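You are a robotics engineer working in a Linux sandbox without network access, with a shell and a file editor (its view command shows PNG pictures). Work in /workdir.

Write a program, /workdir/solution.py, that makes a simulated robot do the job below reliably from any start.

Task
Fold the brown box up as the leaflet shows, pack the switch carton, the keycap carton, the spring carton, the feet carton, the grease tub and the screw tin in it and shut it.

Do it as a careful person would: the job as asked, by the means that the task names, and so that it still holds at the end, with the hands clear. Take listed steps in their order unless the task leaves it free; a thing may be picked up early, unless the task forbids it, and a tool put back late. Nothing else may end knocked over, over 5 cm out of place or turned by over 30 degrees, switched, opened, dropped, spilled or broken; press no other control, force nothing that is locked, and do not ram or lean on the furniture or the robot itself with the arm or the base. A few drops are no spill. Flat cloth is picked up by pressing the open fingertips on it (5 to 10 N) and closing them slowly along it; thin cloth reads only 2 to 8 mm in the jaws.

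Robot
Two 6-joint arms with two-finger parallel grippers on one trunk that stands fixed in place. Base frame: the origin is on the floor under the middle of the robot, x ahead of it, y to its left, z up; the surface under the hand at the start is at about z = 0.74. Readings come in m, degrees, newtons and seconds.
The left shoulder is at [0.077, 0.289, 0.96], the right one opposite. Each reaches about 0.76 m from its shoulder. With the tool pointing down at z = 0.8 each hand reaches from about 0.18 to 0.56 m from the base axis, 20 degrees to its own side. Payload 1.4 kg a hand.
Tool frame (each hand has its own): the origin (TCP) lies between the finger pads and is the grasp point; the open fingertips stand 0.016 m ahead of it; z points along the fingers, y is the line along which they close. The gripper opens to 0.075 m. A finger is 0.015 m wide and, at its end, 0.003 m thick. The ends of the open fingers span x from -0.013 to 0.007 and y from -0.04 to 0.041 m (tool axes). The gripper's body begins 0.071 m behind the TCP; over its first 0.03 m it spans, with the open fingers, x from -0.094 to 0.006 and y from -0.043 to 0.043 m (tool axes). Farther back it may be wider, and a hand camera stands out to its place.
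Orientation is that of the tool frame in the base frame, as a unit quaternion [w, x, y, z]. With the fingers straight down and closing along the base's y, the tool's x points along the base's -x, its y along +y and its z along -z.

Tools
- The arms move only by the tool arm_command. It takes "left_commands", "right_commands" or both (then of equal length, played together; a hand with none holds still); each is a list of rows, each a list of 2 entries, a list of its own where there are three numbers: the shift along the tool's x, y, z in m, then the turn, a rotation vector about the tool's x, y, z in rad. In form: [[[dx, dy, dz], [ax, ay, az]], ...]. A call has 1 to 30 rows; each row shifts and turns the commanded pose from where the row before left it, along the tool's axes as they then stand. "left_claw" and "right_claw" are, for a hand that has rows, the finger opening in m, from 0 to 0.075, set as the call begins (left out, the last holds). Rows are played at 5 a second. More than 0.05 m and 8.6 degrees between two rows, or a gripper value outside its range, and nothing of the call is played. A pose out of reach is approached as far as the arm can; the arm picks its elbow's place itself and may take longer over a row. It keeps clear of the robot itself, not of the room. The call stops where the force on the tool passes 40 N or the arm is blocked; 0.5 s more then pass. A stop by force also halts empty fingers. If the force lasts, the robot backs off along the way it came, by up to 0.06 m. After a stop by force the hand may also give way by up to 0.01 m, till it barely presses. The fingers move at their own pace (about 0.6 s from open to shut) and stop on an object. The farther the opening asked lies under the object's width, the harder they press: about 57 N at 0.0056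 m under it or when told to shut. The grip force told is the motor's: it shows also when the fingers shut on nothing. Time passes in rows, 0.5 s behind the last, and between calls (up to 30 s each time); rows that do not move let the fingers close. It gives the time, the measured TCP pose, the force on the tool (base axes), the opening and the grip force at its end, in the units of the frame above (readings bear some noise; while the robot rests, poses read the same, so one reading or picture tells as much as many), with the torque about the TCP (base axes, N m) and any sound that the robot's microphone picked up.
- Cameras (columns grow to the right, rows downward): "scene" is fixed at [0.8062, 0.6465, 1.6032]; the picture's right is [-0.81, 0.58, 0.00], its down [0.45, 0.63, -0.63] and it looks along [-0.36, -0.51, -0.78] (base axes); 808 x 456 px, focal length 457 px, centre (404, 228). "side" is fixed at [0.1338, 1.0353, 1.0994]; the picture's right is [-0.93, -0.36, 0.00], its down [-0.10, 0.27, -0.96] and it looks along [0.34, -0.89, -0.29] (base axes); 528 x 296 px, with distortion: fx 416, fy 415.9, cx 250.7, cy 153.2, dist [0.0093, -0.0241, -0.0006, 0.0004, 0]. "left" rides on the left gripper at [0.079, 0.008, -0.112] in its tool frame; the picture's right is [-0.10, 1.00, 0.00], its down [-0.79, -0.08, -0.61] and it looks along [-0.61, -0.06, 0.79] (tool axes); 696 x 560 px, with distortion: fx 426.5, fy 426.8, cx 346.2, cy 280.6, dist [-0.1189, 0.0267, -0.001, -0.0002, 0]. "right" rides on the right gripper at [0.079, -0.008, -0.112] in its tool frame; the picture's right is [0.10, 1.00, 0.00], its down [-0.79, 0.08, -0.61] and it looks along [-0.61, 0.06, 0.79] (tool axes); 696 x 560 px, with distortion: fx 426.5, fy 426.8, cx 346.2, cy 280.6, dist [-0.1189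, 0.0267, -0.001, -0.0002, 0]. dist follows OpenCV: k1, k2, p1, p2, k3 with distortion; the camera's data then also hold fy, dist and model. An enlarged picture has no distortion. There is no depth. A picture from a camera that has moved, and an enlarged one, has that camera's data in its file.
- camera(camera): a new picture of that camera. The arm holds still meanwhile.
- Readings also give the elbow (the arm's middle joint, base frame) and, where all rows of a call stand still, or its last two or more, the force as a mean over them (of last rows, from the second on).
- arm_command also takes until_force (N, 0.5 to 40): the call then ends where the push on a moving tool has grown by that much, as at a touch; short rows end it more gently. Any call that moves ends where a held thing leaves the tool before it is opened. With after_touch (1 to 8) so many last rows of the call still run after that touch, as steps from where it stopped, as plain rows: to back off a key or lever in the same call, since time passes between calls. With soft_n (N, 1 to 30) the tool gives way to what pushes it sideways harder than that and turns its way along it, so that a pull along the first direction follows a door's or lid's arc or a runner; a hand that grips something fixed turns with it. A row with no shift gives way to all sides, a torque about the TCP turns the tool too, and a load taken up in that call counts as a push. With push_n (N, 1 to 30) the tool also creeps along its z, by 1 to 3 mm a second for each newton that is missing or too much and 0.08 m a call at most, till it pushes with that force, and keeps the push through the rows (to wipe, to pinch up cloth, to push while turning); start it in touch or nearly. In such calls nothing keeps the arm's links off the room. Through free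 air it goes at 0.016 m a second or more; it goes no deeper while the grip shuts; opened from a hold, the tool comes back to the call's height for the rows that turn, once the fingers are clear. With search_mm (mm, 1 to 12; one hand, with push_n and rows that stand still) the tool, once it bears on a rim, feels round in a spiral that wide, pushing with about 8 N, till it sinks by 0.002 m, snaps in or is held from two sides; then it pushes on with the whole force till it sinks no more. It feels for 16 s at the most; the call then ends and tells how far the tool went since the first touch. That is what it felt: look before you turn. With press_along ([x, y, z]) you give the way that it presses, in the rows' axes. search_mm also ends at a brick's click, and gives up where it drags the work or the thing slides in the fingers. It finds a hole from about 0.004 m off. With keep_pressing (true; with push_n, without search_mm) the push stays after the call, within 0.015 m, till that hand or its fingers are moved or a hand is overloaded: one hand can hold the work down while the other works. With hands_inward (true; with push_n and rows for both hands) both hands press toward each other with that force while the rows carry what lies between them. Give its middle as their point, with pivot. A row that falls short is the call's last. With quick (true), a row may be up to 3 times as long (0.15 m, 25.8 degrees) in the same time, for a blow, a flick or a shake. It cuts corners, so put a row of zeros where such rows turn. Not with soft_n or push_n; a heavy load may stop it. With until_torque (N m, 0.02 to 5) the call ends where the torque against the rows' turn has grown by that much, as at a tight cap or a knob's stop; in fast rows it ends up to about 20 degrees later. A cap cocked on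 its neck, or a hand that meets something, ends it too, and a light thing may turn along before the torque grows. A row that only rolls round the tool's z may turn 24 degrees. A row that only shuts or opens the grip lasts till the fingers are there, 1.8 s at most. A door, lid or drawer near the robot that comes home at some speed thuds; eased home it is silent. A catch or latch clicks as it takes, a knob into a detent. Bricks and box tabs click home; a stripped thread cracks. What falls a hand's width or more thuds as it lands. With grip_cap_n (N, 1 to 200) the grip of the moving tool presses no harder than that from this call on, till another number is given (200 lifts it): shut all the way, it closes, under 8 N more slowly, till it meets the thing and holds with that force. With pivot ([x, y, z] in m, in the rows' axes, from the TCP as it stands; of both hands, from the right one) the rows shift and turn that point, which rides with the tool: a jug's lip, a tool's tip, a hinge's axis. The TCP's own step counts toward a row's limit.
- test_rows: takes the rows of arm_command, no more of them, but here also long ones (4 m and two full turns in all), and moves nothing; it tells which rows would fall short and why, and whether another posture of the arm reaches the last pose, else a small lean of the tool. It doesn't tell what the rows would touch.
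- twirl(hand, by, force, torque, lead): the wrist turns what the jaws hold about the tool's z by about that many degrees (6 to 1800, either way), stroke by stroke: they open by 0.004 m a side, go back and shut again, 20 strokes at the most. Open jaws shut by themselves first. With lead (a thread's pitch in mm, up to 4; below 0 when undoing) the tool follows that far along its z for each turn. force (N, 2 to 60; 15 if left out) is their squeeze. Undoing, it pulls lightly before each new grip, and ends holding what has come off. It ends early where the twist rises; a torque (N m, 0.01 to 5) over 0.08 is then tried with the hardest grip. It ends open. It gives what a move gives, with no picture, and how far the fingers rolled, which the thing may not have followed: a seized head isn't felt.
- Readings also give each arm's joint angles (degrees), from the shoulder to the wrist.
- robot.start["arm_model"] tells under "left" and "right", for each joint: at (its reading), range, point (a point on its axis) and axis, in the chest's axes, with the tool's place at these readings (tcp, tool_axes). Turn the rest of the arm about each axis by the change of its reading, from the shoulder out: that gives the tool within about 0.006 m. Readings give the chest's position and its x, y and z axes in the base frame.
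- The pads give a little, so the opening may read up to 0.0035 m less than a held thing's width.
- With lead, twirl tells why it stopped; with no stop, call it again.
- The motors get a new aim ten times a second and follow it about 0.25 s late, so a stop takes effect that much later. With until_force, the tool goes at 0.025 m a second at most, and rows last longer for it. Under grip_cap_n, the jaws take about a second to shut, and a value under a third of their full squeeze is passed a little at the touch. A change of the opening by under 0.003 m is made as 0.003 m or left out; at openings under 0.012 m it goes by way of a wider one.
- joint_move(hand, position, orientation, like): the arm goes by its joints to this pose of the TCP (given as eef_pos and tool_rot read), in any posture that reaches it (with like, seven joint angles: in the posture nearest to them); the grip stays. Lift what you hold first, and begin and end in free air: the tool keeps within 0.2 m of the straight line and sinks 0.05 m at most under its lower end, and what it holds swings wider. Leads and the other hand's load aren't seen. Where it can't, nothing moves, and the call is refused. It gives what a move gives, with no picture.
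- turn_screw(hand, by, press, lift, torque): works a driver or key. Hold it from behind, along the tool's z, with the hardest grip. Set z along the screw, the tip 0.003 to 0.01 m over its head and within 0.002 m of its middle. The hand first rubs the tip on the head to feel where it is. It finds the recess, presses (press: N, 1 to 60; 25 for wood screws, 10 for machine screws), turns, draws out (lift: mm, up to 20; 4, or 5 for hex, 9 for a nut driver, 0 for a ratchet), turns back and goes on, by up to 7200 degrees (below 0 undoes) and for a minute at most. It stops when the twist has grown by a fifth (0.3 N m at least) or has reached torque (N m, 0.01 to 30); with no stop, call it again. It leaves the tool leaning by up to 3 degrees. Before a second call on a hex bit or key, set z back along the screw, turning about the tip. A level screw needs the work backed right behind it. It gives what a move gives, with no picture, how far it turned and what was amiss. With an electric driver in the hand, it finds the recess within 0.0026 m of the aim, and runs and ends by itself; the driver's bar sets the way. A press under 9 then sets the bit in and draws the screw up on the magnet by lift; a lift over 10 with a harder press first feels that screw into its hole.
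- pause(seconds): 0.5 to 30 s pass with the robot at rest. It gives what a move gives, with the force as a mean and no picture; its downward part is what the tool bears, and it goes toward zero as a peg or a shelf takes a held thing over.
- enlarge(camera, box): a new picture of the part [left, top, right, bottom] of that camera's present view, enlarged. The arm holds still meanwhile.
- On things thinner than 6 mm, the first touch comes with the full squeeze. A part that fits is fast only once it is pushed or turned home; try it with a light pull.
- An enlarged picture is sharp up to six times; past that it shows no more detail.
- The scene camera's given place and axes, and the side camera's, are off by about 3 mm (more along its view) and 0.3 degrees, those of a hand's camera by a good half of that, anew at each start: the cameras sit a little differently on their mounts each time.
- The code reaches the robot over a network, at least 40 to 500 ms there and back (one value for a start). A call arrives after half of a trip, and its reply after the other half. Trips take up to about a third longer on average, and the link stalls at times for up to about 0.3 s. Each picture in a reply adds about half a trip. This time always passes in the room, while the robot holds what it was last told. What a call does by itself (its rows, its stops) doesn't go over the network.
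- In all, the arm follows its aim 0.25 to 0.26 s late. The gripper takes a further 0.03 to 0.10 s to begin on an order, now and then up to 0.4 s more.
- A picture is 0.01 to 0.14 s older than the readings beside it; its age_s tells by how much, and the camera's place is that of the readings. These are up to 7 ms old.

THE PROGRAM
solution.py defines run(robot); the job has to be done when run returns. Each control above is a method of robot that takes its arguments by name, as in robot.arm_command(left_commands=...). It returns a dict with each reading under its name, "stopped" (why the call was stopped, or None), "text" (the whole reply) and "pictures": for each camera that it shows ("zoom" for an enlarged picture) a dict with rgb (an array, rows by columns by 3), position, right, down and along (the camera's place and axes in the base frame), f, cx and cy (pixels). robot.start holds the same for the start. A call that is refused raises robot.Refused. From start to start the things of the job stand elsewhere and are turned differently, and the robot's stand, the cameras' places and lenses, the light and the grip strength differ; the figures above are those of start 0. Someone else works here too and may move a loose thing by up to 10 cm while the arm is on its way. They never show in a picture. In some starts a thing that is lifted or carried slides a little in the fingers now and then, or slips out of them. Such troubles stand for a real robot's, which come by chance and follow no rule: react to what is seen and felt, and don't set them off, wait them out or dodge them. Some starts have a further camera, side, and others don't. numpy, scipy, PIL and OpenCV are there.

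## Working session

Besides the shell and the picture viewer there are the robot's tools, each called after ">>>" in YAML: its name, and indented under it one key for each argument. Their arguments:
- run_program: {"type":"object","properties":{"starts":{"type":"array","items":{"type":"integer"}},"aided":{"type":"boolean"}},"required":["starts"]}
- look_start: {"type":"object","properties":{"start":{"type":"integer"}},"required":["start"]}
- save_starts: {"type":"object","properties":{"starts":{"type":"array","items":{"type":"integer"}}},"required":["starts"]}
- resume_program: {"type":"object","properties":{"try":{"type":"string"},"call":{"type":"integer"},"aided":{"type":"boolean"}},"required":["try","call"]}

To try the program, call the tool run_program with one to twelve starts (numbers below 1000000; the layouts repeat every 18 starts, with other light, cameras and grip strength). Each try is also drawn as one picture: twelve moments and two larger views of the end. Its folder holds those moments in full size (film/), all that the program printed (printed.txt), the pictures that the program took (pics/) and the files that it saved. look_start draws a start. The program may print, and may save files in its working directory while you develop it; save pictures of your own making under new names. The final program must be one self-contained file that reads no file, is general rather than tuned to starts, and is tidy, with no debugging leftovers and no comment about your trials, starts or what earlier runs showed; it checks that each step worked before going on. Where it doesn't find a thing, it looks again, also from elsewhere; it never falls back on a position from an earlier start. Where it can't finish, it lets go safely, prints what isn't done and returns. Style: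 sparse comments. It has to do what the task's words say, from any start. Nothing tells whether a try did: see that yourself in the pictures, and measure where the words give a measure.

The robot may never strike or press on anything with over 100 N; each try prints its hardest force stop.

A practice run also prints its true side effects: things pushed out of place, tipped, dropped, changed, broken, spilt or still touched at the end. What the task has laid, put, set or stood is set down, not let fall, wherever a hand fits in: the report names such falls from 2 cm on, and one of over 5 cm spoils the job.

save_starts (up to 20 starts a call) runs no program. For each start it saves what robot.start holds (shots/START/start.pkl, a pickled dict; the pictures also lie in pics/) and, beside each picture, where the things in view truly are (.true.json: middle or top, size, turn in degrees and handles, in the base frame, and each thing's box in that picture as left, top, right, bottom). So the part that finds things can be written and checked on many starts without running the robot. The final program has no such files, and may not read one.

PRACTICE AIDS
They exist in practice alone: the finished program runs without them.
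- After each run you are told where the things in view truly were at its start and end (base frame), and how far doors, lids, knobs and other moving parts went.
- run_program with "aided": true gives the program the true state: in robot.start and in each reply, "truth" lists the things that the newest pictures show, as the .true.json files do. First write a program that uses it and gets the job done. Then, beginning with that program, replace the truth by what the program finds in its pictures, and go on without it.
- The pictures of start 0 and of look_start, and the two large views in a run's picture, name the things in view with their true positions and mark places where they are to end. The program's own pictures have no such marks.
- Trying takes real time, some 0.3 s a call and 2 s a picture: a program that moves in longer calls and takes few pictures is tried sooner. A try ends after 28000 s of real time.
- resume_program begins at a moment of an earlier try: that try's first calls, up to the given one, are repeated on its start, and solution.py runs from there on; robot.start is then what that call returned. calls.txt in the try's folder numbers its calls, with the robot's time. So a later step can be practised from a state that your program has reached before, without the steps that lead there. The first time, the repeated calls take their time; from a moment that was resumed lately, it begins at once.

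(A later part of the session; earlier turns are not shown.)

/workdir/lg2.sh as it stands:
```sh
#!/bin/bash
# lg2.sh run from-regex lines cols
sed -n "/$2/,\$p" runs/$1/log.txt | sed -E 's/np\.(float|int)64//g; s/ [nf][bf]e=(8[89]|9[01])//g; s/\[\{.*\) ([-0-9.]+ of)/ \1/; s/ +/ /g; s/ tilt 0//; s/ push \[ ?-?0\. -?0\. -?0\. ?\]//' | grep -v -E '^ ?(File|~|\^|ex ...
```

```bash
cd /workdir && sed -n 74,216p job.py && sed -n 297,381p job.py
```

```text
class Worker:
    """Knows where the box is and keeps the arms clear of it, of the room and of each other."""

    def __init__(self, robot):
        self.rig = Rig(robot)
        self.left, self.right = self.rig.left, self.rig.right
        self.box = Box(x=0.45, y=0.2)
        self.offset, self.stock, self.troubled = np.zeros(3), 0.04, False
        self.loose, self.packed = {}, {}
        self.weight, self.holds = None, {}
        self.locked = set()
        self.chance = np.random.default_rng(0)

    def other(self, arm):
        return self.rig.arms[OTHER[arm.name]]

    def gap(self, arm, q, opening, box=None, touched=(), other=None):
        """The least room round an arm, in m; the fingers may meet what touched names."""
        box = box or self.box
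        fingers, body, bones = arm.cloud(q, opening)
        hand = np.r_[fingers, body]
        x, y, z = (hand + self.offset).T
        other = self.other(arm).hull() if other is None else other
        gaps = [body[:, 2].min() - TABLE, fingers[:, 2].min() - TABLE + 0.014 * ("table" in touched) + ("edge" in touched),
                bones[:, 2].min() - BONE - TABLE, np.maximum(x - PLATFORM[0], z - PLATFORM[2]).min(),
                np.maximum(FAR + 0.45 * (z - TABLE) - x, -0.08 - y).min(),
                np.maximum(y + 0.02, z - TABLE - self.stock).min() if "board" not in touched else 1.0,
                card_gap(box, body, NAMES), card_gap(box, bones, NAMES) - BONE,
                card_gap(box, fingers, [name for name in NAMES if name not in touched]),
                cKDTree(bones[:12]).query(body)[0].min() - BONE - 0.008]
        for tree, radius in other:
            gaps += [tree.query(hand[::4])[0].min() - radius - 0.016, tree.query(bones)[0].min() - radius - BONE - 0.02]
        gaps += [thing.gap(points) for things, points in ((self.loose, hand), (self.packed, apply(inv(box.frame), hand)))
                 for name, thing in things.items() if name not in touched]
        self.why = int(np.argmin(gaps))
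        return min(gaps)

    def choose(self, options, touched, what, avoid=None):
        """The best of options (cost, arm, way, [(pose, opening, box), ...]) that is within reach and clear.

        avoid stands in for the other arm's present hull."""
        ranked = []
        for cost, arm, way, keys in options:
            room = 15.0
            for T, _, _ in keys:
                room = min(room, arm.room(arm.joints(T)))
                if room < 3:
                    break
            else:
                ranked.append((cost - 0.5 * room, len(ranked), arm, way, keys))
        best = (np.inf, None, None)
        hulls = {arm: self.other(arm).hull() if avoid is None else avoid for arm in (self.left, self.right)}
        for cost, _, arm, way, keys in sorted(ranked):
            if cost >= best[0]:
                break
            gap = 0.012
            for T, opening, box in keys:
                gap = min(gap, self.gap(arm, arm.joints(T), opening, box, touched, hulls[arm]))
                if gap < 0.003:
                    break
            else:
                best = min(best, (cost + 1500 * (0.012 - gap), arm, way), key=lambda b: b[0])
        if best[1] is None:
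            raise NoWay(f"no hand gets at {what}")
        log('choose', what, best[1].name, ' '.join(str(best[2]).split())[:30], round(best[0], 1), 'of', len(ranked))
        return best[1:]

    def route(self, arm, goal, opening):
        """Postures that lead to a goal, keeping more room the farther they are from both ends."""
        other = self.other(arm).hull()
        ends = [(q, self.gap(arm, q, opening, other=other)) for q in (arm.want, goal)]
        room = min(3, arm.room(arm.want), arm.room(goal)) - 0.1

        def clear(q):
            needed = min([0.025] + [gap - 0.002 + 0.12 * sweep(q - end) for end, gap in ends])
            return arm.room(q) > room and self.gap(arm, q, opening, other=other) >= needed

        def grow(tree, q):
            way = min(tree, key=lambda way: np.linalg.norm((way[-1] - q) * LEVERS))
            steps = list(itertools.takewhile(clear, stride(way[-1], q, 0.016)))
            tree += [way + [step] for step in steps[::-3]]
            return way + steps[-1:]

        trees, home = [[[arm.want]], [[goal]]], arm.joints(self.home(arm))
        for n in range(500):
            via = self.chance.dirichlet([0.5] * 3) @ [arm.want, goal, home] + self.chance.normal(size=6) * 0.12 / LEVERS ** 0.7
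            ways = [grow(trees[n % 2], via if n else goal)]
            ways.append(grow(trees[1 - n % 2], ways[0][-1]))
            if np.allclose(ways[0][-1], ways[1][-1]):
                corners = ways[n % 2] + ways[1 - n % 2][-2::-1]
                break
        else:
            raise Trouble(f"the {arm.name} hand has no free way")
        path = [corners.pop(0)]
        while corners:
            last = next(i for i in range(len(corners))[::-1] if i == 0 or all(map(clear, stride(path[-1], corners[i], 0.016))))
            path += stride(path[-1], corners[last], 0.028) + [corners[last]]
            del corners[:last + 1]
        return path[1:]

    def travel(self, arm, T, claw=None):
        """Through free air to a pose."""
        if arm.adrift:
            self.rig.swing(arm, arm.now)
        path = self.route(arm, arm.plan([T])[0], max(arm.claw, claw or 0))
        self.rig.play({arm: path}, {} if claw is None else {arm: claw})

    def approach(self, arm, aim, **spreads):
        """Travels to the pose and opening that aim() gives, looks at the box from there and lines up with it."""
        before = self.box
        self.travel(arm, *aim())
        self.look(arm, **spreads)
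        if apart(before, self.box) > 0.02:
            raise Trouble("the box has moved")
        self.rig.move(arm, aim()[0], step=0.01)
        self.rig.settle(arm, 0.0015, 2)

    def withdraw(self, arm, by=0.045):
        """Draws the hand back along its fingers, as far as the arm can."""
        path = line(arm.goal, arm.goal @ pose(-by * EZ), 0.012)
        path = list(itertools.takewhile(lambda T: arm.room(arm.joints(T)) > 1, path))
        if path:
            self.rig.play({arm: path})

    def home(self, arm):
        return pose([0.27, 0.42, 0.96] if arm is self.left else [0.30, -0.22, 0.95], leaning(0, 0, 90))

    def vantage(self, arm, names):
        """A pose near home from which the hand's camera sees these panels above the fingers."""
        frames = self.box.panels()
        target = np.mean([apply(frames[name], PANELS[name][3]).mean(0) for name in names], 0)
        options = []
        for up, lean, toward, turn in itertools.product((0, 0.05), (0, 15, 30, 45), range(-120, 121, 20), (0, -30, 30, -60, 60)):
            T = pose(self.home(arm)[:3, 3] + up * EZ, leaning(lean, toward, toward + 90 + turn))
            ray = unit(apply(inv(T @ arm.mount), target))
            options.append((math.degrees(math.acos(ray @ unit((0, -0.33, 1)))) - 60 * up, arm, T, [(T, OPEN, self.box)]))
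        return self.choose(options, (), "a place to look from")[1]

    def pause(self, seconds):
        self.rig.call("pause", seconds=seconds)

    # ------------------------------------------------------------ looking

    def overview(self, room=1.7):
        corners = np.concatenate([apply(T, PANELS[name][3]) for name, T in self.box.panels().items()])
        middle = (corners.min(0) + corners.max(0)) / 2
        return self.rig.picture("scene", middle, room * np.linalg.norm(corners - middle, axis=1).max())

    def look(self, *arms, afar=False, **spreads):
        """Finds the box and its creases anew, given how unsure they are; corrects the arms' idea of their poses, too.

        With afar, each of the arms first goes to where its camera shows the whole box."""
        free = {name: 2 for name in NAMES[1:] if self.box[name] and name not in self.locked}
        free.update(dict(x=0.006, y=0.006, yaw=2.0), **dict(z=0.002, roll=1.0) if self.box["roll"] else {})
        free.update(spreads)
        for grasp in self.holds.values():
            free.pop(grasp.name, None)
        place = {key: free[key] for key in PLACE if key in free}
        sure = [name for name in NAMES if all(free.get(crease, 0) < 8 for crease in lineage(name))]
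        views, loose = [self.overview(1.7 + 0.4 * afar)], [None]
        box, report = fit(views, self.box, place, loose, (20, 12, 8, 5, 3, 2), sure)
        if share(report, sure) < 0.55:
            other, found = fit(views, seek_box(views[0], self.box, 0.11, 30), place, loose, (8, 5, 3, 2), sure)
            if share(found, sure) > 0.55 and tally(found, sure)[0] > max(40, 1.2 * tally(report, sure)[0]):
                box = other
            elif share(report, sure) < 0.4:
                box = self.box
        for arm in arms:
            if afar:
                self.travel(arm, self.vantage(arm, spreads))
            arm.fix = np.eye(4)
            views.append(self.rig.picture(arm.name))
            loose.append((0.002, 0.5, arm.now[:3, 3]))
        starts = [view.T for view in views]
        self.box, report = refit(views, box, free, loose)
        for arm, view, start in zip(arms, views[1:], starts[1:]):
            arm.fix = view.T @ inv(start)
        check(self, views, report, spreads, arms[0] if arms else None)
        if tally(report)[1] > 30 and share(report) < 0.35:
            self.box = box
            raise Trouble("the box doesn't look as expected")
        return report

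    def weigh(self, arm, spots, force, avoid=None):
        """Holds the box down by pressing shut fingers on it at one of the spots (panel, x, y in mm), clear of avoid."""
        def tool(way, lift=0.0):
            (_, x, y), *angles = way
            return self.box.frame @ at((x, y, 1.5 + lift), leaning(*angles))

        touched = [spot[0] for spot in spots] + ["table"]
        if self.weight is arm:
            if self.gap(arm, arm.q, 0, touched=touched, other=avoid) > 0.005:
                return
            self.unweigh()
        away = apply(self.box.frame, np.r_[spots[0][1:], 0] / 1000) - arm.chain.points[0]
        heading = round(math.degrees(math.atan2(away[1], away[0])) - self.box["yaw"])
        ways = itertools.product(spots, (0, 15, 25, 35, 45), heading + np.array([0, -30, 30, -60, 60]), heading + np.arange(-180, 180, 45))
        options = [(2 * spots.index(way[0]) + 0.1 * abs(way[1] - 25), arm, way, [(tool(way, lift), 0, self.box) for lift in (0, 40)])
                   for way in ways]
        way = self.choose(options, touched, "a place to hold the box down", avoid)[1]
        arm.contact = TIP
        self.travel(arm, tool(way, 40), 0.0)
        self.rig.move(arm, tool(way, 8), tool(way), step=0.008)
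        self.rig.press(arm, -min(force, 0.05 / np.linalg.norm(arm.give(EZ))) * EZ, 4)
        self.weight = arm

    def unweigh(self):
        arm, self.weight = self.weight, None
        if arm:
            self.rig.press(arm, 0 * EZ, 4)
            self.rig.move(arm, shifted(arm.goal, 0.04 * EZ), step=0.015)

    def rest(self, arm):
        """Takes an arm out of the way, to where it hides least of the box from the scene camera."""
        if self.weight is arm:
            self.unweigh()
        scene, s = self.rig.fixed["scene"], 1 if arm is self.left else -1
        uv = scene.pixels(edge_points(self.box)[0])

        def cost(option):
            scene.hidden[:] = 0
            scene.hide(arm.solids(arm.joints(option[1])))
            return option[0] - scene.shows(uv).mean()

        places = [(0.0, self.home(arm)), (0.02, pose([0.06, s * 0.53, 0.96], leaning(0, 0, 90 + 90 * s))),
                  (0.2, pose([0.22, s * 0.16, 0.99], leaning(0, 0, 90 - 40 * s)))]
        places = [place for place in places if self.gap(arm, arm.joints(place[1]), arm.claw) > 0.03] or places
        self.travel(arm, min(places, key=cost)[1])
```

```bash
cd /workdir && ls runs | tail -8 && ./lg2.sh 084_start29 'CHECKPOINT 2 ' 75 200
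```

```text
080_start9
081_start10
082_start8
083_start8
084_start29
084_start30
084_start31
084_start32
CHECKPOINT 2 call 300
choose the near panel left ((33, -42, 20, -1), -7.5 of 7
look 303 0.71/201 0.57/123 [ 2.7 -1.6 1.1] err -12.6 0.4 -0.6 near=91/89
 left tip [-100.3 42.9 33.4] lag [0.7 0.9 0.4] F [-1. 0.8 2.5] open 2.0 grip 54.8
 left tip [-100.1 40.6 34.4] lag [ 0.9 -1.4 1.1] push [-0.4 0.9 1.5] F [ 0.6 0.8 -0.3] open 2.0 grip 55.2
look 316 0.73/179 err -13.1 0.2 -0.5 
look 318 0.78/169 err -12.2 -0.8 -0.6 front=1/0 back=12/9
choose the inner panel right ((30, -40, 15, -1), 20, [{'x': 1.9 of 230
look 321 0.81/168 0.54/142 [1.4 0.1 1.3] err -12.6 -1.8 -0.7 inner=-1/0
 right tip [ -44. -166.6 15. ] lag [-4. 2.6 -3.1] F [ 0.5 -0.4 -1.5] open 2.2 grip 54.6
[15] front up | x 0.3964 y 0.1879 yaw -4.0 z 0.742 inner=1 near=91 rim=2 front=87
 left tip [-99.9 43.5 33. ] lag [ 1.1 1.5 -0.3] push [ -0. -0.4 -12. ] F [ 0.7 3.4 11.4] open 2.0 grip 54.9
 right tip [-33.6 -81.1 54.3] lag [-3.2 0.4 0.1] push [0. 1.1 0. ] F [ 0.1 -2.9 1.3] open 2.2 grip 54.7
look 366 0.71/167 err -12.9 0.1 -0.9 front=50/49 rim=0/? inner=0/?
 left tip [-98.9 40.3 35.8] lag [ 2. -1.7 2. ] push [-1. 0.8 1.5] F [-0.1 -0.6 -0.2] open 2.0 grip 55.3
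look 375 0.82/196 err -13.4 -0.1 -0.6 
choose the inner wall right (0, -10, 1) -6.5 of 9
look 378 0.73/197 0.74/127 [ 1.3 -0.2 2. ] err -13.2 0.1 -0.4 front=50/49 rim=0/0 inner=0/-0
 right tip [ -1.3 -46.2 48.2] lag [-1.3 1.4 -1. ] push [ 0. -1.3 -3.2] F [-0.2 -1.2 4.4] open 46.0 grip 0.5
[16] 195 | x 0.4031 y 0.1152 yaw 2.9 z 0.741 rim=93 inner=11 front=90 near=91 nfe=92 ffe=95
 right tip [ -2.8 -46.4 30.8] lag [-2.8 4. 0.6] push [ 0. -2. -3.] F [-2.1 0.3 4.9] open 37.4 grip 1.6
[17] 225 | x 0.4031 y 0.1148 yaw 2.8 z 0.741 rim=99 inner=31 front=90 near=91 nfe=92
 right tip [ -3.5 -51.5 18.3] lag [-3.5 3. -2.2] push [ 0. -2. -2.6] F [-1.2 0.7 3.1] open 31.2 grip 0.9
CHECKPOINT rolled call 431
TROUBLE making the front wall no hand gets at the front wall
[18] trouble | x 0.4027 y 0.1146 yaw 2.9 z 0.742 inner=109 front=90 rim=72 near=91 far=88
 left tip [-164.9 49.8 233.2] lag [ 2.9 -1.7 0.2] F [ 0.2 -0.2 0.2] open 26.0 grip 0.1
 right tip [ -2.7 -76.5 21.6] lag [-2.7 1.5 3.6] F [1.7 0.3 0.3] open 8.4 grip 54.9
choose a place to hold the box down left (('lid', 0, 160), 25, -7.5 of 390
choose a place to look from left [[-0.2531 0.8884 0.383 0.27 ] 9.8 of 354
choose a place to look from right [[ 0.5732 -0.7392 0.3536 0.3 ] -9.1 of 371
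look 449 0.73/277 0.68/192 0.64/179 [-0.6 -0.8 1.9] err -12.8 -0.7 -0.5 front=86/90 rim=89/78 inner=88/? near=93/?
look 450 0.53/189 err -11.5 0.9 -0.0 rim=82/78
CHECKPOINT 3 call 450
choose the front panel right ((22, 0, 20, -1), 0, [{'x': 0. -5.5 of 11
look 453 0.53/189 0.53/62 [-0.1 -0. 0. ] err -10.5 0.9 0.1 rim=82/78
 right tip [ -5.2 -74.3 17.4] lag [-5.2 3.7 -4.6] F [-1.6 -0.9 1.2] open 8.6 grip 54.9
look 462 0.62/180 err -9.7 1.0 -0.1 rim=82/78 inner=98/103 back=-1/? lid=-1/? tuck=-1/?
choose the tuck panel left ((24, 0, -30, 1), 17, [{'x': n 3.7 of 147
look 465 0.66/44 0.47/85 [ 0. 0.3 -0.4] err -8.3 3.6 0.6 rim=82/78 inner=98/103 tuck=-0/1
 left tip [ -0.3 307. 36.4] lag [-0.3 -1.3 -1. ] F [-0.6 1.7 -1.3] open 2.0 grip 55.4
[19] back up | x 0.4072 y 0.1190 yaw 3.2 z 0.744 tilt 2 inner=102 front=90 tuck=5 rim=79 lid=10 near=91
 left tip [ 4.6 45.2 230.7] lag [ 4.6 -4.1 4. ] push [-0. -0.6 2. ] F [-0.8 1.9 -2.5] open 2.0 grip 55.5
 right tip [ -5.1 -72.5 15.1] lag [-5.1 5.5 -3.9] push [ 0. 0. -10.] F [-0.5 -1.9 11.2] open 8.6 grip 54.7
choose a place to look from left [[-0.2531 0.8884 0.383 0.27 ] -3.3 of 355
look 483 0.70/215 0.59/143 [ 0.5 -1.7 2.3] err -10.7 1.0 -0.0 back=37/? lid=27/? tuck=1/?
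CHECKPOINT 4 call 483
 right tip [ 0.3 -75.7 17.1] lag [0.3 2.3 0.2] push [ 0.6 -1.5 1.5] F [-2.1 -0.5 0.8] open 8.6 grip 54.7
look 492 0.64/118 err -11.3 1.2 -0.1 
choose the near wing panel left ((36, (-62.0), np.fl 13.6 of 27
astray ['near wing'] [192.89 315. ] [183.9 296. ]
look 495 0.67/165 0.55/150 [-0.5 -0.9 0.4] err -11.5 1.0 -0.6 near wing=-0/1
 left tip [-125.5 157.1 148.1] lag [ 2.8 -1.4 1.8] F [-0.7 1.1 -1.3] open 2.0 grip 54.8
[20] near wing 150.0 | x 0.4333 y 0.1099 yaw 13.3 z 0.742 inner=102 front=90 rim=79 near wing=150 tuck=-4 lid=25
 left tip [-71.5 157.9 149.7] lag [-5.7 -0.5 3.3] F [-5.3 -0.3 0.3] open 2.0 grip 55.0
look 510 0.65/205 0.51/192 [ 1.5 -1.9 0.2] err -10.3 -1.8 -0.6 near wing=89/89
 right tip [ 1.2 -74.4 17.3] lag [1.2 3.6 1.1] push [-0.1 -1.4 1.5] F [-2.3 1.3 0.3] open 8.6 grip 54.8
look 521 0.62/186 err -13.4 0.2 -0.4 
choose the far wing panel left ((36, (62.0), np.flo -2.1 of 120
look 525 0.71/106 0.66/88 [0.8 0.4 0.6] err -14.2 0.0 -0.5 far wing=1/1
 left tip [133.2 168. 141.9] lag [ 0.2 -2.4 0.1] F [1.2 0.7 1.7] open 2.0 grip 54.9
[21] far wing 160.0 | x 0.3851 y 0.1297 yaw 51.6 z 0.742 inner=101 front=90 rim=79 far wing=158 tuck=-16 lid=26
 left tip [ 65.2 157.6 147.4] lag [ 2. -1.9 0.7] F [1.9 0. 0.3] open 2.0 grip 55.3
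look 539 0.61/181 0.44/182 [-0.2 0.1 0.1] err -14.2 1.1 -0.2 tuck=-0/-6 far wing=95/95
CHECKPOINT 5 call 540
 right tip [ -1. -76.6 17.7] lag [-1. 1.4 1.1] push [ 0.2 -0.9 1.5] F [ 1. 1.2 -1.2] open 8.6 grip 55.2
look 549 0.56/185 err -11.3 0.2 -0.3 
choose the tuck panel left ((24, 0, -30, 1), 0, [{'x': np -2.1 of 276
look 552 0.50/118 0.58/109 [ 0.4 -0.2 -0.1] err -11.2 0.8 -0.3 tuck=-1/-6
 left tip [ 2. 189.9 198.2] lag [ 2. -2.1 1.1] F [-0.4 0.2 0.8] open 2.0 grip 55.4
[22] tuck | x 0.4321 y 0.1086 yaw 12.7 z 0.741 inner=101 front=90 tuck=109 rim=79 lid=27 near wing=89
 left tip [ 2.4 244.8 100.5] lag [ 2.4 -5.3 0.3] F [0.1 0.3 0.7] open 2.0 grip 55.1
choose a place to look from left [[-0.2531 0.8884 0.383 0.27 ] 0.3 of 355
look 568 0.63/228 0.65/129 [ 0.1 -1.3 1.9] err -10.8 -1.8 -0.2 back=15/? lid=29/? tuck=66/?
CHECKPOINT 6 call 568
```

```bash
cd /workdir && sed -n 57,322p act.py
```

```text
class Arm:
    """One arm: what it reads, what it was told, and how its true pose differs from both."""

    def __init__(self, name, start):
        self.name = name
        self.chain = Chain(start["arm_model"][name], pose(start["chest position"], np.array(start["chest axes"]).T))
        self.zero = np.zeros(6)
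        self.fix = np.eye(4)
        self.claw = OPEN
        self.adrift = False
        self.load = np.zeros((0, 3))
        self.update(start)
        self.mount = inv(self.chain.forward(self.q)) @ View(start["pictures"][name]).told
        self.restart()

    def update(self, reply):
        told = pose(reply[self.name + "_eef_pos"], from_quat(reply[self.name + "_tool_rot"]))
        self.q = self.chain.solve(told, np.radians(reply[self.name + "_joint angles"])[[0, 1, 3, 4, 5, 6]])
        self.opening = reply[self.name + "_opening"]
        self.force = np.array(reply[self.name + "_contact_force"])

    def restart(self, q=None):
        self.want = (self.q if q is None else q).copy()
        self.lead = np.zeros(6)
        self.push, self.contact = np.zeros(3), TIP
        self.told = self.chain.forward(self.want)

    def true(self, q):
        return self.fix @ self.chain.forward(q + self.zero)

    @property
    def now(self):
        return self.true(self.q)

    @property
    def goal(self):
        return self.true(self.want)

    @property
    def miss(self):
        """Where the touching point is, seen from its goal."""
        return apply(self.now, self.contact) - apply(self.goal, self.contact)

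    def joints(self, T):
        return self.chain.guess(inv(self.fix) @ T) - self.zero

    def room(self, q):
        """Degrees left to the nearest joint limit."""
        low, high = self.chain.limits.T
        return math.degrees(min((q - low).min(), (high - q).min(), (q[2] + self.zero[2] - 0.5) / 2))

    def plan(self, path):
        """The joints for each pose of a path, which may also hold joints."""
        out = []
        for T in path:
            if T.ndim == 1:
                out.append(T)
                continue
            q = self.joints(T)
            if self.room(q) < 0.5:
                raise Trouble(f"the {self.name} hand can't reach {np.round(T[:3, 3], 3)}")
            out.append(self.chain.solve(inv(self.fix) @ T, q + self.zero) - self.zero)
        return out

    def lag(self):
        """How far each joint trails its aim; the shoulder's friction grows with the reach."""
        wrist = apply(self.chain.links(self.want)[3], self.chain.points[3])
        reach = np.linalg.norm((wrist - self.chain.points[0])[:2])
        return np.radians([0.22, np.interp(reach, [0.22, 0.48], [0.35, 1.05]), 0.5, 0.4, 0.38, 0.42])

    def aim(self):
        """The pose to command: the wanted joints, led by their lag and bent by the wanted push."""
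        T, J = self.chain.jacobian(self.want + self.zero)
        torque = J.T @ np.r_[self.push, np.cross(T[:3, :3] @ self.contact, self.push)]
        T = self.chain.forward(np.clip(self.want + self.lead + torque / STIFFNESS, *(self.chain.limits + [0.01, -0.01]).T))
        clear = apply(T, BODY) - PLATFORM
        return shifted(T, -EX * min(0, 0.003 + clear[clear[:, 2] < 0, 0].min(initial=0)))

    def give(self, way):
        """How far the touching point gives for each newton along a way."""
        T, J = self.chain.jacobian(self.want + self.zero)
        J = J[:3] + np.cross(J[3:].T, T[:3, :3] @ self.contact).T
        return J / STIFFNESS @ J.T @ way

    def missing(self, way):
        """The push along a way that would make up for how far the touching point trails its goal."""
        return -way @ self.miss / (way @ self.give(way))

    def bow(self):
        """How far the aim lies from the wanted pose."""
        return np.linalg.norm(self.aim()[:3, 3] - self.chain.forward(self.want)[:3, 3])

    def advance(self, q, push):
        lag = self.lag()
        self.lead = np.clip(self.lead + 2 * (q - self.want), -lag, lag)
        self.want, self.push = q, np.array(push, float)
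        return self.aim()

    def bones(self, q):
        """The arm's middle line, from its foot to the wrist's motor."""
        chain, links = self.chain, self.chain.links(q + self.zero)
        points = (0, chain.points[0]), (1, chain.points[1]), (2, chain.points[2]), (2, chain.knee), (3, chain.points[3]), \
            (5, apply(chain.tool, chain.wrist)), (3, chain.motor)
        return apply(self.fix, [apply(links[j], point) for j, point in points])

    def solids(self, q):
        ball, joints = block(*[(-0.04, 0.04)] * 3), self.bones(q)
        return [apply(self.true(q), part) for part in hand_solids(self.opening, 0.006) + [CAMERA]] + [
            np.r_[a + ball, b + ball] for a, b in zip(joints[:-1], joints[1:])]

    def cloud(self, q, opening):
        """Points on the fingers and their load, points on the rest of the hand, and points along the arm's bones."""
        T, joints = self.true(q), self.bones(q)
        fingers = np.r_[FINGER + EY * opening / 2, (FINGER + EY * opening / 2) * [1, -1, 1], self.load]
        return apply(T, fingers), apply(T, BODY), spine(joints)

    def hull(self, poses=None):
        """What the arm takes up now, or at all these poses."""
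        postures = [self.q] if poses is None else map(self.joints, poses)
        fingers, body, bones = map(np.concatenate, zip(*[self.cloud(q, self.claw) for q in postures]))
        return [(cKDTree(np.r_[fingers[::4], body]), 0.0), (cKDTree(bones), BONE)]


class Rig:
    """Moves both arms by true poses and takes pictures."""

    def __init__(self, robot):
        self.robot = robot
        self.arms = {name: Arm(name, robot.start) for name in OTHER}
        self.left, self.right = self.arms["left"], self.arms["right"]
        self.fixed = {name: View(picture) for name, picture in robot.start["pictures"].items() if name not in OTHER}
        self.reply, self.clicks = None, 0

    def call(self, control, **arguments):
        try:
            reply = getattr(self.robot, control)(**arguments)
        except self.robot.Refused as refusal:
            for arm in self.arms.values():
                arm.restart()
                arm.adrift = True
            raise Trouble(f"a call was refused: {refusal}") from refusal
        if "left_eef_pos" in reply:
            self.reply = reply
            self.clicks += sum(line.count("click") for line in reply["text"].splitlines() if line.startswith("heard"))
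            for arm in self.arms.values():
                arm.update(reply)
        return reply

    def send(self, aims, claws, **options):
        """Plays commanded poses, a list for each moving arm."""
        for arm, claw in claws.items():
            arm.claw = claw
        arguments = {arm.name + "_claw": float(claw) for arm, claw in claws.items()}
        aims = list(zip(*[[(arm, T) for T in poses] for arm, poses in aims.items()]))
        while aims:
            rows, reached = {arm: [] for arm, _ in aims[0]}, []
            while aims and len(reached) < 30:
                n = max(len(line(arm.told, T, 0.048, 8.3)) for arm, T in aims[0])
                reached.append([(arm, between(arm.told, T, 1 / n)) for arm, T in aims[0]])
                for arm, T in reached[-1]:
                    d, arm.told = inv(arm.told) @ T, T
                    rows[arm].append([d[:3, 3].tolist(), rotvec(d[:3, :3]).tolist()])
                del aims[:n == 1]
            reply = self.call("arm_command", **{arm.name + "_commands": rows[arm] for arm in rows}, **arguments, **options)
            arguments = {}
            short = [max(float(m) / 0.012, float(degrees) / 6) for m, degrees in re.findall(SHORTFALL, reply["text"])]
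            parted = re.search(PARTING, reply["stopped"] or "")
            # Open jaws that only lean on the card may lose touch with it for a moment.
            harmless = parted and self.arms[parted[2]].claw > 0
            for arm in rows:
                arm.adrift |= bool(reply["stopped"] or short)
                if harmless:
                    arm.told = arm.chain.forward(arm.q)
                elif reply["stopped"] or max(short, default=0) > 1:
                    arm.restart()
            if harmless:
                aims = reached[min(int(parted[1]), len(reached)) - 1:] + aims
            elif reply["stopped"] or max(short, default=0) > 1:
                raise Trouble(f"a move was stopped: {reply['stopped'] or 'out of reach'}")

    def play(self, paths, claws=None, pushes=None, **options):
        """Follows a list of true poses with each arm in paths, a pose a row.

        pushes gives an arm's force on the work: one to ramp to, or one for each row."""
        claws, pushes = claws or {}, pushes or {}
        plans = {arm: arm.plan(path) for arm, path in paths.items()}
        plans.update({arm: [arm.want] for arm in list(claws) + list(pushes) if arm not in plans})
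        n = max(map(len, plans.values()))
        for arm, plan in plans.items():
            push = np.array(pushes.get(arm, arm.push), float)
            push = list(np.linspace(arm.push, push, len(plan) + 1)[1:] if push.ndim == 1 else push)
            plans[arm] = list(zip(plan + plan[-1:] * (n - len(plan)), push + push[-1:] * (n - len(push))))
        aims = {arm: [] for arm in plans}
        for i in range(n):
            for arm, plan in plans.items():
                aims[arm].append(arm.advance(*plan[i]))
            # A long call whose aim lies far beyond the touch would count as a blocked arm.
            if i == n - 1 or any(len(aims[arm]) > 1 and arm.bow() > 0.048 for arm in plans):
                self.send(aims, claws, **options)
                aims, claws = {arm: [] for arm in plans}, {}

    def move(self, arm, *goals, step=0.03, degrees=7.0, claw=None, push=None, **options):
        path = [arm.goal]
        for T in goals:
            path += line(path[-1], T, step, degrees)
        self.play({arm: path[1:]}, {} if claw is None else {arm: claw}, {} if push is None else {arm: push}, **options)

    def press(self, arm, push, rows=2):
        self.play({arm: [arm.goal] * rows}, pushes={arm: push})

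    def track(self, arm, T, ways, claw=None, share=0.0):
        """One step against the card's spring; along each of ways (direction, least, most) the push grows by what was missing.

        The other hand pushes back with a share of that."""
        push = sum(way * np.clip(way @ arm.push + 0.6 * arm.missing(way), least, most) for way, least, most in ways)
        other, pushes = self.arms[OTHER[arm.name]], {arm: push}
        if share:
            pushes[other] = np.r_[-share * push[:2], other.push[2]]
        self.play({arm: [T]}, {} if claw is None else {arm: claw}, pushes)

    def grip(self, arm, claw, rows=3, **options):
        self.send({arm: [arm.told] * rows}, {arm: claw}, **options)

    def settle(self, arm, within=0.0008, tries=4):
        """In free air: works off what the joints' friction has left."""
        for _ in range(tries):
            if np.linalg.norm(arm.miss) < within:
                break
            miss = arm.want - arm.q
            way = np.sign(miss) * (np.abs(miss) > 0.001)
            held = (arm.lead + miss) * way
            arm.lead = np.where(way == 0, arm.lead, way * np.maximum(held, 0.6 * arm.lag()))
            self.send({arm: [arm.aim()] * 2}, {})

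    def swing(self, arm, T):
        """By the joints, through free air; also tells the arm its aim afresh."""
        q = arm.plan([T])[0]
        aim = arm.chain.forward(q)
        self.call("joint_move", hand=arm.name, position=aim[:3, 3].tolist(), orientation=to_quat(aim[:3, :3]),
                  like=np.degrees(np.insert(q, 2, 0)).tolist())
        arm.restart(q)
        arm.adrift = False

    def picture(self, name, around=None, size=None):
        """A new view; of a fixed camera enlarged to size (m) round a point, if given."""
        if name in self.arms:
            arm = self.arms[name]
            view = View(self.call("camera", camera=name)["pictures"][name], arm.now @ arm.mount)
            view.q = arm.q
            view.hide([apply(arm.now, part) for part in hand_solids(arm.opening, 0.002)])
            other = self.arms[OTHER[name]]
            view.hide(other.solids(other.q))
            return view
        whole = self.fixed[name]
        if around is None:
            view = View(self.call("camera", camera=name)["pictures"][name], whole.T)
        else:
            half = 0.5 * size * whole.f[0] / np.linalg.norm(around - whole.T[:3, 3]) * whole.size / whole.size[1]
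            half = np.minimum(half, whole.size / 2 - 1)
            middle = np.clip(whole.pixels(around), half, whole.size - half)
            reply = self.call("enlarge", camera=name, box=[int(v) for v in np.r_[middle - half, middle + half]])
            view = View(reply["pictures"]["zoom"])
            view.T = whole.T @ inv(whole.told) @ view.told
        for arm in self.arms.values():
            view.hide(arm.solids(arm.q))
        return view
```

```bash
cd /workdir && ./lg2.sh 084_start29 'CHECKPOINT 6 ' 110 190; cat d.py; cat dry.py | head -80
```

```text
CHECKPOINT 6 call 568
 right tip [ -2.5 -75.7 18.2] lag [-2.5 2.3 1.3] push [ 0.5 -0.9 1.5] F [-0.3 1.5 -0.2] open 8.6 grip 55.0
look 580 0.58/152 0.54/68 [ 0.2 -0.5 -0.3] err -10.9 0.5 0.1 
things 582 swi L 0.83 [-12, -4, 0] 0 key L 0.82 [-13, -4, 0] 0 spr L 1.03 [-15, -5, 0] 0 fee L 0.81 [-12, -4, 0] 5 gre L 1.24 [-13, -4, 0] scr L 1.21 [-14, -3, 0]
choose the switch carton right (0, 15, (0.058)) 0.9 of 2
choose the switch carton right (270, 15, (0.07)) -6.1 of 2
choose the switch carton right (0, 25, (0.058)) 1.0 of 2
choose a place for the switch carton right <<run_path>.Thing object at 0x 6.9 of 6
things 584 switch carton swi L 1.04 [-14, -4, 0] 0
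 right tip [ -34. -237.6 12.5] lag [-3.7 2.1 -4.3] F [-0.1 -1.3 1.7] open 33.7 grip 16.5
choose a place for the switch carton right <<run_path>.Thing object at 0x 6.9 of 200
look 595 0.69/152 0.62/91 [-0.6 0.1 -3. ] err -12.5 0.1 -0.4 
 right tip [32.7 24.2 2.6] lag [-6.3 -1.8 -3.3] F [-1. -1.8 2.3] open 33.7 grip 16.5
things 605 switch carton swi P 1.08 [-12, 3, -2] -2
CHECKPOINT 7 call 605
choose the keycap carton right (0, 15, (0.06)) -6.3 of 4
choose a place for the keycap carton right <<run_path>.Thing object at 0x 3.6 of 28
things 607 keycap carton key L 0.95 [-13, -6, 0] 0
 right tip [ 75.8 -305.6 6.8] lag [-5.2 0.6 -8.8] F [0.3 0.2 0.2] open 0.0 grip 0.0
TROUBLE packing the keycap carton the keycap carton was missed
[23] trouble | x 0.3932 y 0.1122 yaw -3.3 z 0.741 tuck=64 near wing=89 front=90 rim=79 inner=100 lid=28
 left tip [-123.4 291.5 257.6] lag [ 0.3 -2.4 -0.3] F [0.5 0.5 0.4] open 26.0 grip 0.1
 right tip [ 75.8 -305.6 6.8] lag [-5.2 0.6 -8.8] F [0.3 0.2 0.2] open 0.0 grip 0.0
look 624 0.65/264 err -11.2 -1.3 -0.2 
things 626 swi P 1.08 [-11, 2, -2] -2 spr L 1.03 [-15, -5, 0] 0 fee L 0.81 [-12, -4, 0] 5 gre L 1.24 [-13, -4, 0] scr L 1.21 [-14, -3, 0] key L 0.94 [-17, -2, 0] 1
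choose the keycap carton right (180, 15, (0.048)) 7.6 of 4
choose the keycap carton right (270, 15, (0.068)) -5.0 of 2
choose the keycap carton right (180, 25, (0.048)) 6.6 of 4
choose the keycap carton right (270, 25, (0.068)) -5.2 of 2
choose the keycap carton right (180, 30, (0.06)) 6.8 of 4
choose the keycap carton right (270, 30, (0.068)) -3.3 of 2
choose the keycap carton right (0, 5, (0.048)) 9.3 of 4
choose the keycap carton right (270, 5, (0.068)) 2.1 of 2
choose the keycap carton right (180, 35, (0.06)) 10.5 of 4
choose the keycap carton right (270, 35, (0.0559999 0.1 of 2
choose the keycap carton right (0, 42, (0.048)) 17.0 of 2
choose the keycap carton right (270, 42, (0.068)) 4.7 of 2
choose the keycap carton right (180, 15, (0.048)) 7.6 of 4
choose a place for the keycap carton right <<run_path>.Thing object at 0x 46.6 of 90
things 628 keycap carton key L 0.83 [-13, 0, 0] 1
 right tip [ 117.3 -261.6 7.3] lag [-6.2 1.5 -8.2] F [-1.1 -1.3 2.6] open 35.2 grip 16.7
choose a place for the keycap carton right <<run_path>.Thing object at 0x 51.3 of 90
look 640 0.57/252 0.53/76 [-0.5 -0.8 -3.7] err -11.0 -1.7 -0.3 
 right tip [ 37.5 -28.3 0.4] lag [-6.5 -0.3 -4.2] F [-0.5 -1.1 2.3] open 35.2 grip 16.2
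things 650 keycap carton key P 1.11 [-12, 2, -2] -2
CHECKPOINT 8 call 650
choose the spring carton right (0, 15, (0.052000000 -3.4 of 2
choose the spring carton right (270, 15, (0.064)) 0.2 of 2
choose the spring carton right (0, 25, (0.052000000 -5.0 of 2
choose the spring carton right (270, 25, (0.064)) -0.3 of 2
choose the spring carton right (0, 30, (0.052000000 -5.3 of 2
choose the spring carton right (270, 30, (0.064)) -0.3 of 2
choose the spring carton right (180, 5, (0.05200000 10.8 of 2
choose the spring carton right (0, 35, (0.052000000 -5.6 of 2
choose a place for the spring carton right <<run_path>.Thing object at 0x 14.2 of 25
things 652 spring carton spr L 0.97 [-12, -8, 0] 0
 right tip [ 158.8 -211.6 9.2] lag [-2.4 1.4 -8.9] F [-0.1 -1.4 1.6] open 27.5 grip 16.0
choose a place for the spring carton right <<run_path>.Thing object at 0x 18.3 of 142
look 664 0.71/233 0.57/102 [ 1. 0.3 -2.7] err -12.9 -0.8 -0.4 
 right tip [-16.7 26. 3.5] lag [-7.7 -1. -3.6] F [-0.4 -1.4 1.5] open 27.5 grip 15.9
things 674 spring carton spr P 1.08 [-12, 3, -2] -2
CHECKPOINT 9 call 674
choose the feet carton right (0, 15, (0.056)) -5.4 of 4
choose the feet carton right (270, 15, (0.062)) -0.7 of 2
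choose the feet carton right (0, 25, (0.056)) -6.0 of 4
choose the feet carton right (270, 25, (0.062)) -0.8 of 2
choose the feet carton right (0, 30, (0.056)) -6.2 of 4
choose a place for the feet carton right <<run_path>.Thing object at 0x 17.6 of 45
things 676 feet carton fee L 0.79 [-14, -9, 0] 5
 right tip [ -19.9 -322.6 11.9] lag [-5.4 0.4 -5.6] F [-0.4 0.5 1.5] open 31.0 grip 16.1
choose a place for the feet carton right <<run_path>.Thing object at 0x 17.9 of 99
look 687 0.64/264 0.61/97 [ 1. 0.2 -1.5] err -13.1 -0.8 -0.6 
 TEXT 689 right hand out of reach, approached as far as the arm can: row 2 (row 2: the arm would meet the other arm; short by 0.017 m and 1.0 degrees)
TROUBLE packing the feet carton a move was stopped: out of reach
[24] trouble | x 0.3934 y 0.1123 yaw -3.3 z 0.741 rim=79 near=90 inner=100 front=90 far=89
 left tip [-155.9 35.9 233.7] lag [ 7.4 -1.6 0.7] F [ 0.7 -0.4 -0.2] open 46.0 grip 0.0
 right tip [-51.3 -24.4 85.1] lag [0. 0. 0.] F [-0.2 -0.5 -0.2] open 31.0 grip 16.6
look 701 0.70/264 err -11.3 -1.1 -0.2 
things 703 swi P 1.08 [-11, 2, -2] -2 key P 1.11 [-12, 2, -2] -2 spr P 1.08 [-10, 2, -2] -2 fee P 1.04 [-12, -6, -2] -2 gre L 1.24 [-13, -4, 0] scr L 1.21 [-14, -3, 0]
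CHECKPOINT 10 call 703
choose the grease tub right (0, 15, (0.058)) -6.2 of 30
choose the grease tub right (0, 25, (0.058)) -5.3 of 30
choose the grease tub right (0, 30, (0.058)) -4.9 of 28
choose the grease tub right (0, 5, (0.058)) -7.1 of 30
choose the grease tub right (0, 35, (0.058)) -4.4 of 26
choose the grease tub right (0, 42, (0.058)) -3.8 of 26
choose the grease tub right (0, 15, (0.058)) -6.2 of 30
choose the grease tub right (0, 25, (0.058)) -5.3 of 30
choose the grease tub right (0, 30, (0.058)) -4.9 of 28
choose the grease tub right (0, 5, (0.058)) -7.1 of 30
choose the grease tub right (0, 35, (0.058)) -4.4 of 26
choose the grease tub right (0, 42, (0.058)) -3.8 of 26
TROUBLE packing the grease tub no hand gets at the grease tub
[25] trouble | x 0.3934 y 0.1122 yaw -3.3 z 0.741 near wing=89 near=90 rim=79 front=90 inner=100
 left tip [-159.1 37.1 234.1] lag [ 5.6 -1.7 1.1] F [ 1.4 -0. 0.6] open 66.0 grip 0.2
 right tip [ 34.1 -238. 206.6] lag [ 0.9 1.3 -1.9] F [-1.9 -1.3 -1.6] open 75.0 grip 0.1
look 712 0.69/264 err -11.2 -1.2 -0.2 
choose the grease tub right (0, 15, (0.058)) -6.2 of 30
choose the grease tub right (0, 25, (0.058)) -5.3 of 30
choose the grease tub right (0, 30, (0.058)) -4.9 of 28
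choose the grease tub right (0, 5, (0.058)) -7.1 of 30
choose the grease tub right (0, 35, (0.058)) -4.4 of 26
choose the grease tub right (0, 42, (0.058)) -3.8 of 26
choose the grease tub right (0, 15, (0.058)) -6.2 of 30
choose the grease tub right (0, 25, (0.058)) -5.3 of 30
choose the grease tub right (0, 30, (0.058)) -4.9 of 28
choose the grease tub right (0, 5, (0.058)) -7.1 of 30
choose the grease tub right (0, 35, (0.058)) -4.4 of 26
choose the grease tub right (0, 42, (0.058)) -3.8 of 26
TROUBLE packing the grease tub no hand gets at the grease tub
from dry import *
exec(open(sys.argv[1]).read())
job=load(sys.argv[2],sys.argv[3])
try: experiment(job)
except Trouble as e: print('TROUBLE',e)
import pickle,time,sys
exec(''.join(open(f'/workdir/{n}.py').read() for n in ('kin','see','things','act','job','fold','pack','devvis')))
QUIET=False; ROWS=4
def log(*a):
    if not QUIET: print(*[str(x).replace('np.float64','').replace('np.int64','')[:70] for x in a])
def snap(*a,**k): pass
fine=state=tilt=check=save=keep=snap
def _send(self,aims,claws,**o):
    for a,c in claws.items(): a.claw=c; a.opening=max(c,0.002)
    for a in aims: a.q=a.want.copy(); a.told=aims[a][-1]
Rig.send=_send
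def _swing(self,arm,T): arm.q=arm.plan([T])[0]; arm.restart(); arm.adrift=False
Rig.swing=_swing
Rig.call=lambda self,*a,**k: None
Job.look=lambda self,*a,**k: None
Job.grips=lambda self,arm: True
_s=pickle.load(open('/workdir/shots/4/start.pkl','rb'))
def fresh(box,seed=None):
    class R: start=_s
    job=Job(R); job.box=box
    for a in (job.left,job.right):
        if seed is not None: a.zero=np.radians(np.random.default_rng(seed+(a is job.left)*999).normal(size=6)*[0.5,0.8,1,1.5,1,1.5])
        job.rig.swing(a,job.home(a))
    return job
EARS={n:89 for n in NAMES if n.endswith(' ear')}
def load(run,name):
    d=pickle.load(open(f'/workdir/runs/{run}/ck_{name}.pkl','rb'))
    class Fake: start=d['start']
    job=Job(Fake)
    for n,a in job.rig.arms.items(): a.__dict__.update(d['arms'][n])
    for n,T in d['fixed'].items(): job.rig.fixed[n].T=T
    for k,(kind,v) in d['job'].items(): setattr(job,k,Box(v) if kind=='Box' else job.rig.arms[v] if kind=='Arm' else Grasp(*v) if kind=='Grasp' else {n:Thing(*t) for n,t in v.items()} if kind=='Things' else {job.rig.arms[n]: Grasp(*t) for n, t in v.items()} if kind == 'Holds' else v)
    return job
WHY=['body/table','fingers/table','bones/table','platform','far','stock','card/body','card/bones','card/fingers','self','oh/hand','oh/bones','ob/hand','ob/bones']+['thing']*6
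_choose=Worker.choose
def _verbose(self,options,touched,what,avoid=None):
    try: return _choose(self,options,touched,what,avoid)
    except Trouble:
        if QUIET or not what: raise
        rows=[]
        for cost,arm,way,keys in options:
            rooms=[arm.room(arm.joints(T)) for T,_,_ in keys]
            rows.append((-min(rooms),len(rows),arm,way,keys,rooms))
        for _,_,arm,way,keys,rooms in sorted(rows)[:ROWS]:
            g=[]
            for T,o,b in keys:
                v=self.gap(arm,arm.joints(T),o,b,touched,avoid); g.append(f'{1000*v:.0f}'+(':'+WHY[self.why] if v<0.006 else ''))
            print('   ',arm.name,str(way)[:50].replace('np.float64',''),np.round(rooms).astype(int),' '.join(g))
        raise
Worker.choose=_verbose
Rig.clicks=2
def _seat(self,_l=Job.seat):
    self.rig.clicks=2; _l(self)
Job.seat=_seat

_route=Worker.route
def _timed(self,arm,goal,opening):
    t=time.time(); p=_route(self,arm,goal,opening)
    if not QUIET: print('      route',arm.name,len(p),'rows, direct',len(stride(arm.want,goal,0.028)),round(time.time()-t,1),'s')
    return p
Worker.route=_timed

def put_things(job,n):
    T=json.load(open(f'/workdir/shots/{n}/pics/000_scene.true.json')); T=T if isinstance(T,list) else T['things']
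    for t in T:
        if t['name'] in SIZES: job.loose[t['name']]=Thing(t['name'],pose(t['centre'],rot(EZ,t['yaw'])))
import json
def _spot(self,name,near):
    if name not in self.loose: self.note(self._placed)
    return True
Job.spot=_spot
_berth=Job.berth
Job.first, Job.last, STRICT = 0, 99, True
Job.check_holds=lambda self: None
def _b(self,thing,turn,lean,*a):
    own=_berth(self,thing,turn,lean,*a); self._placed=own.at(self.box.frame@own.T); self._w=thing.width(turn); return own
Job.berth=_b
_grip=Rig.grip
def _g(self,arm,claw,rows=3,**o):
    _grip(self,arm,claw,rows,**o)
```

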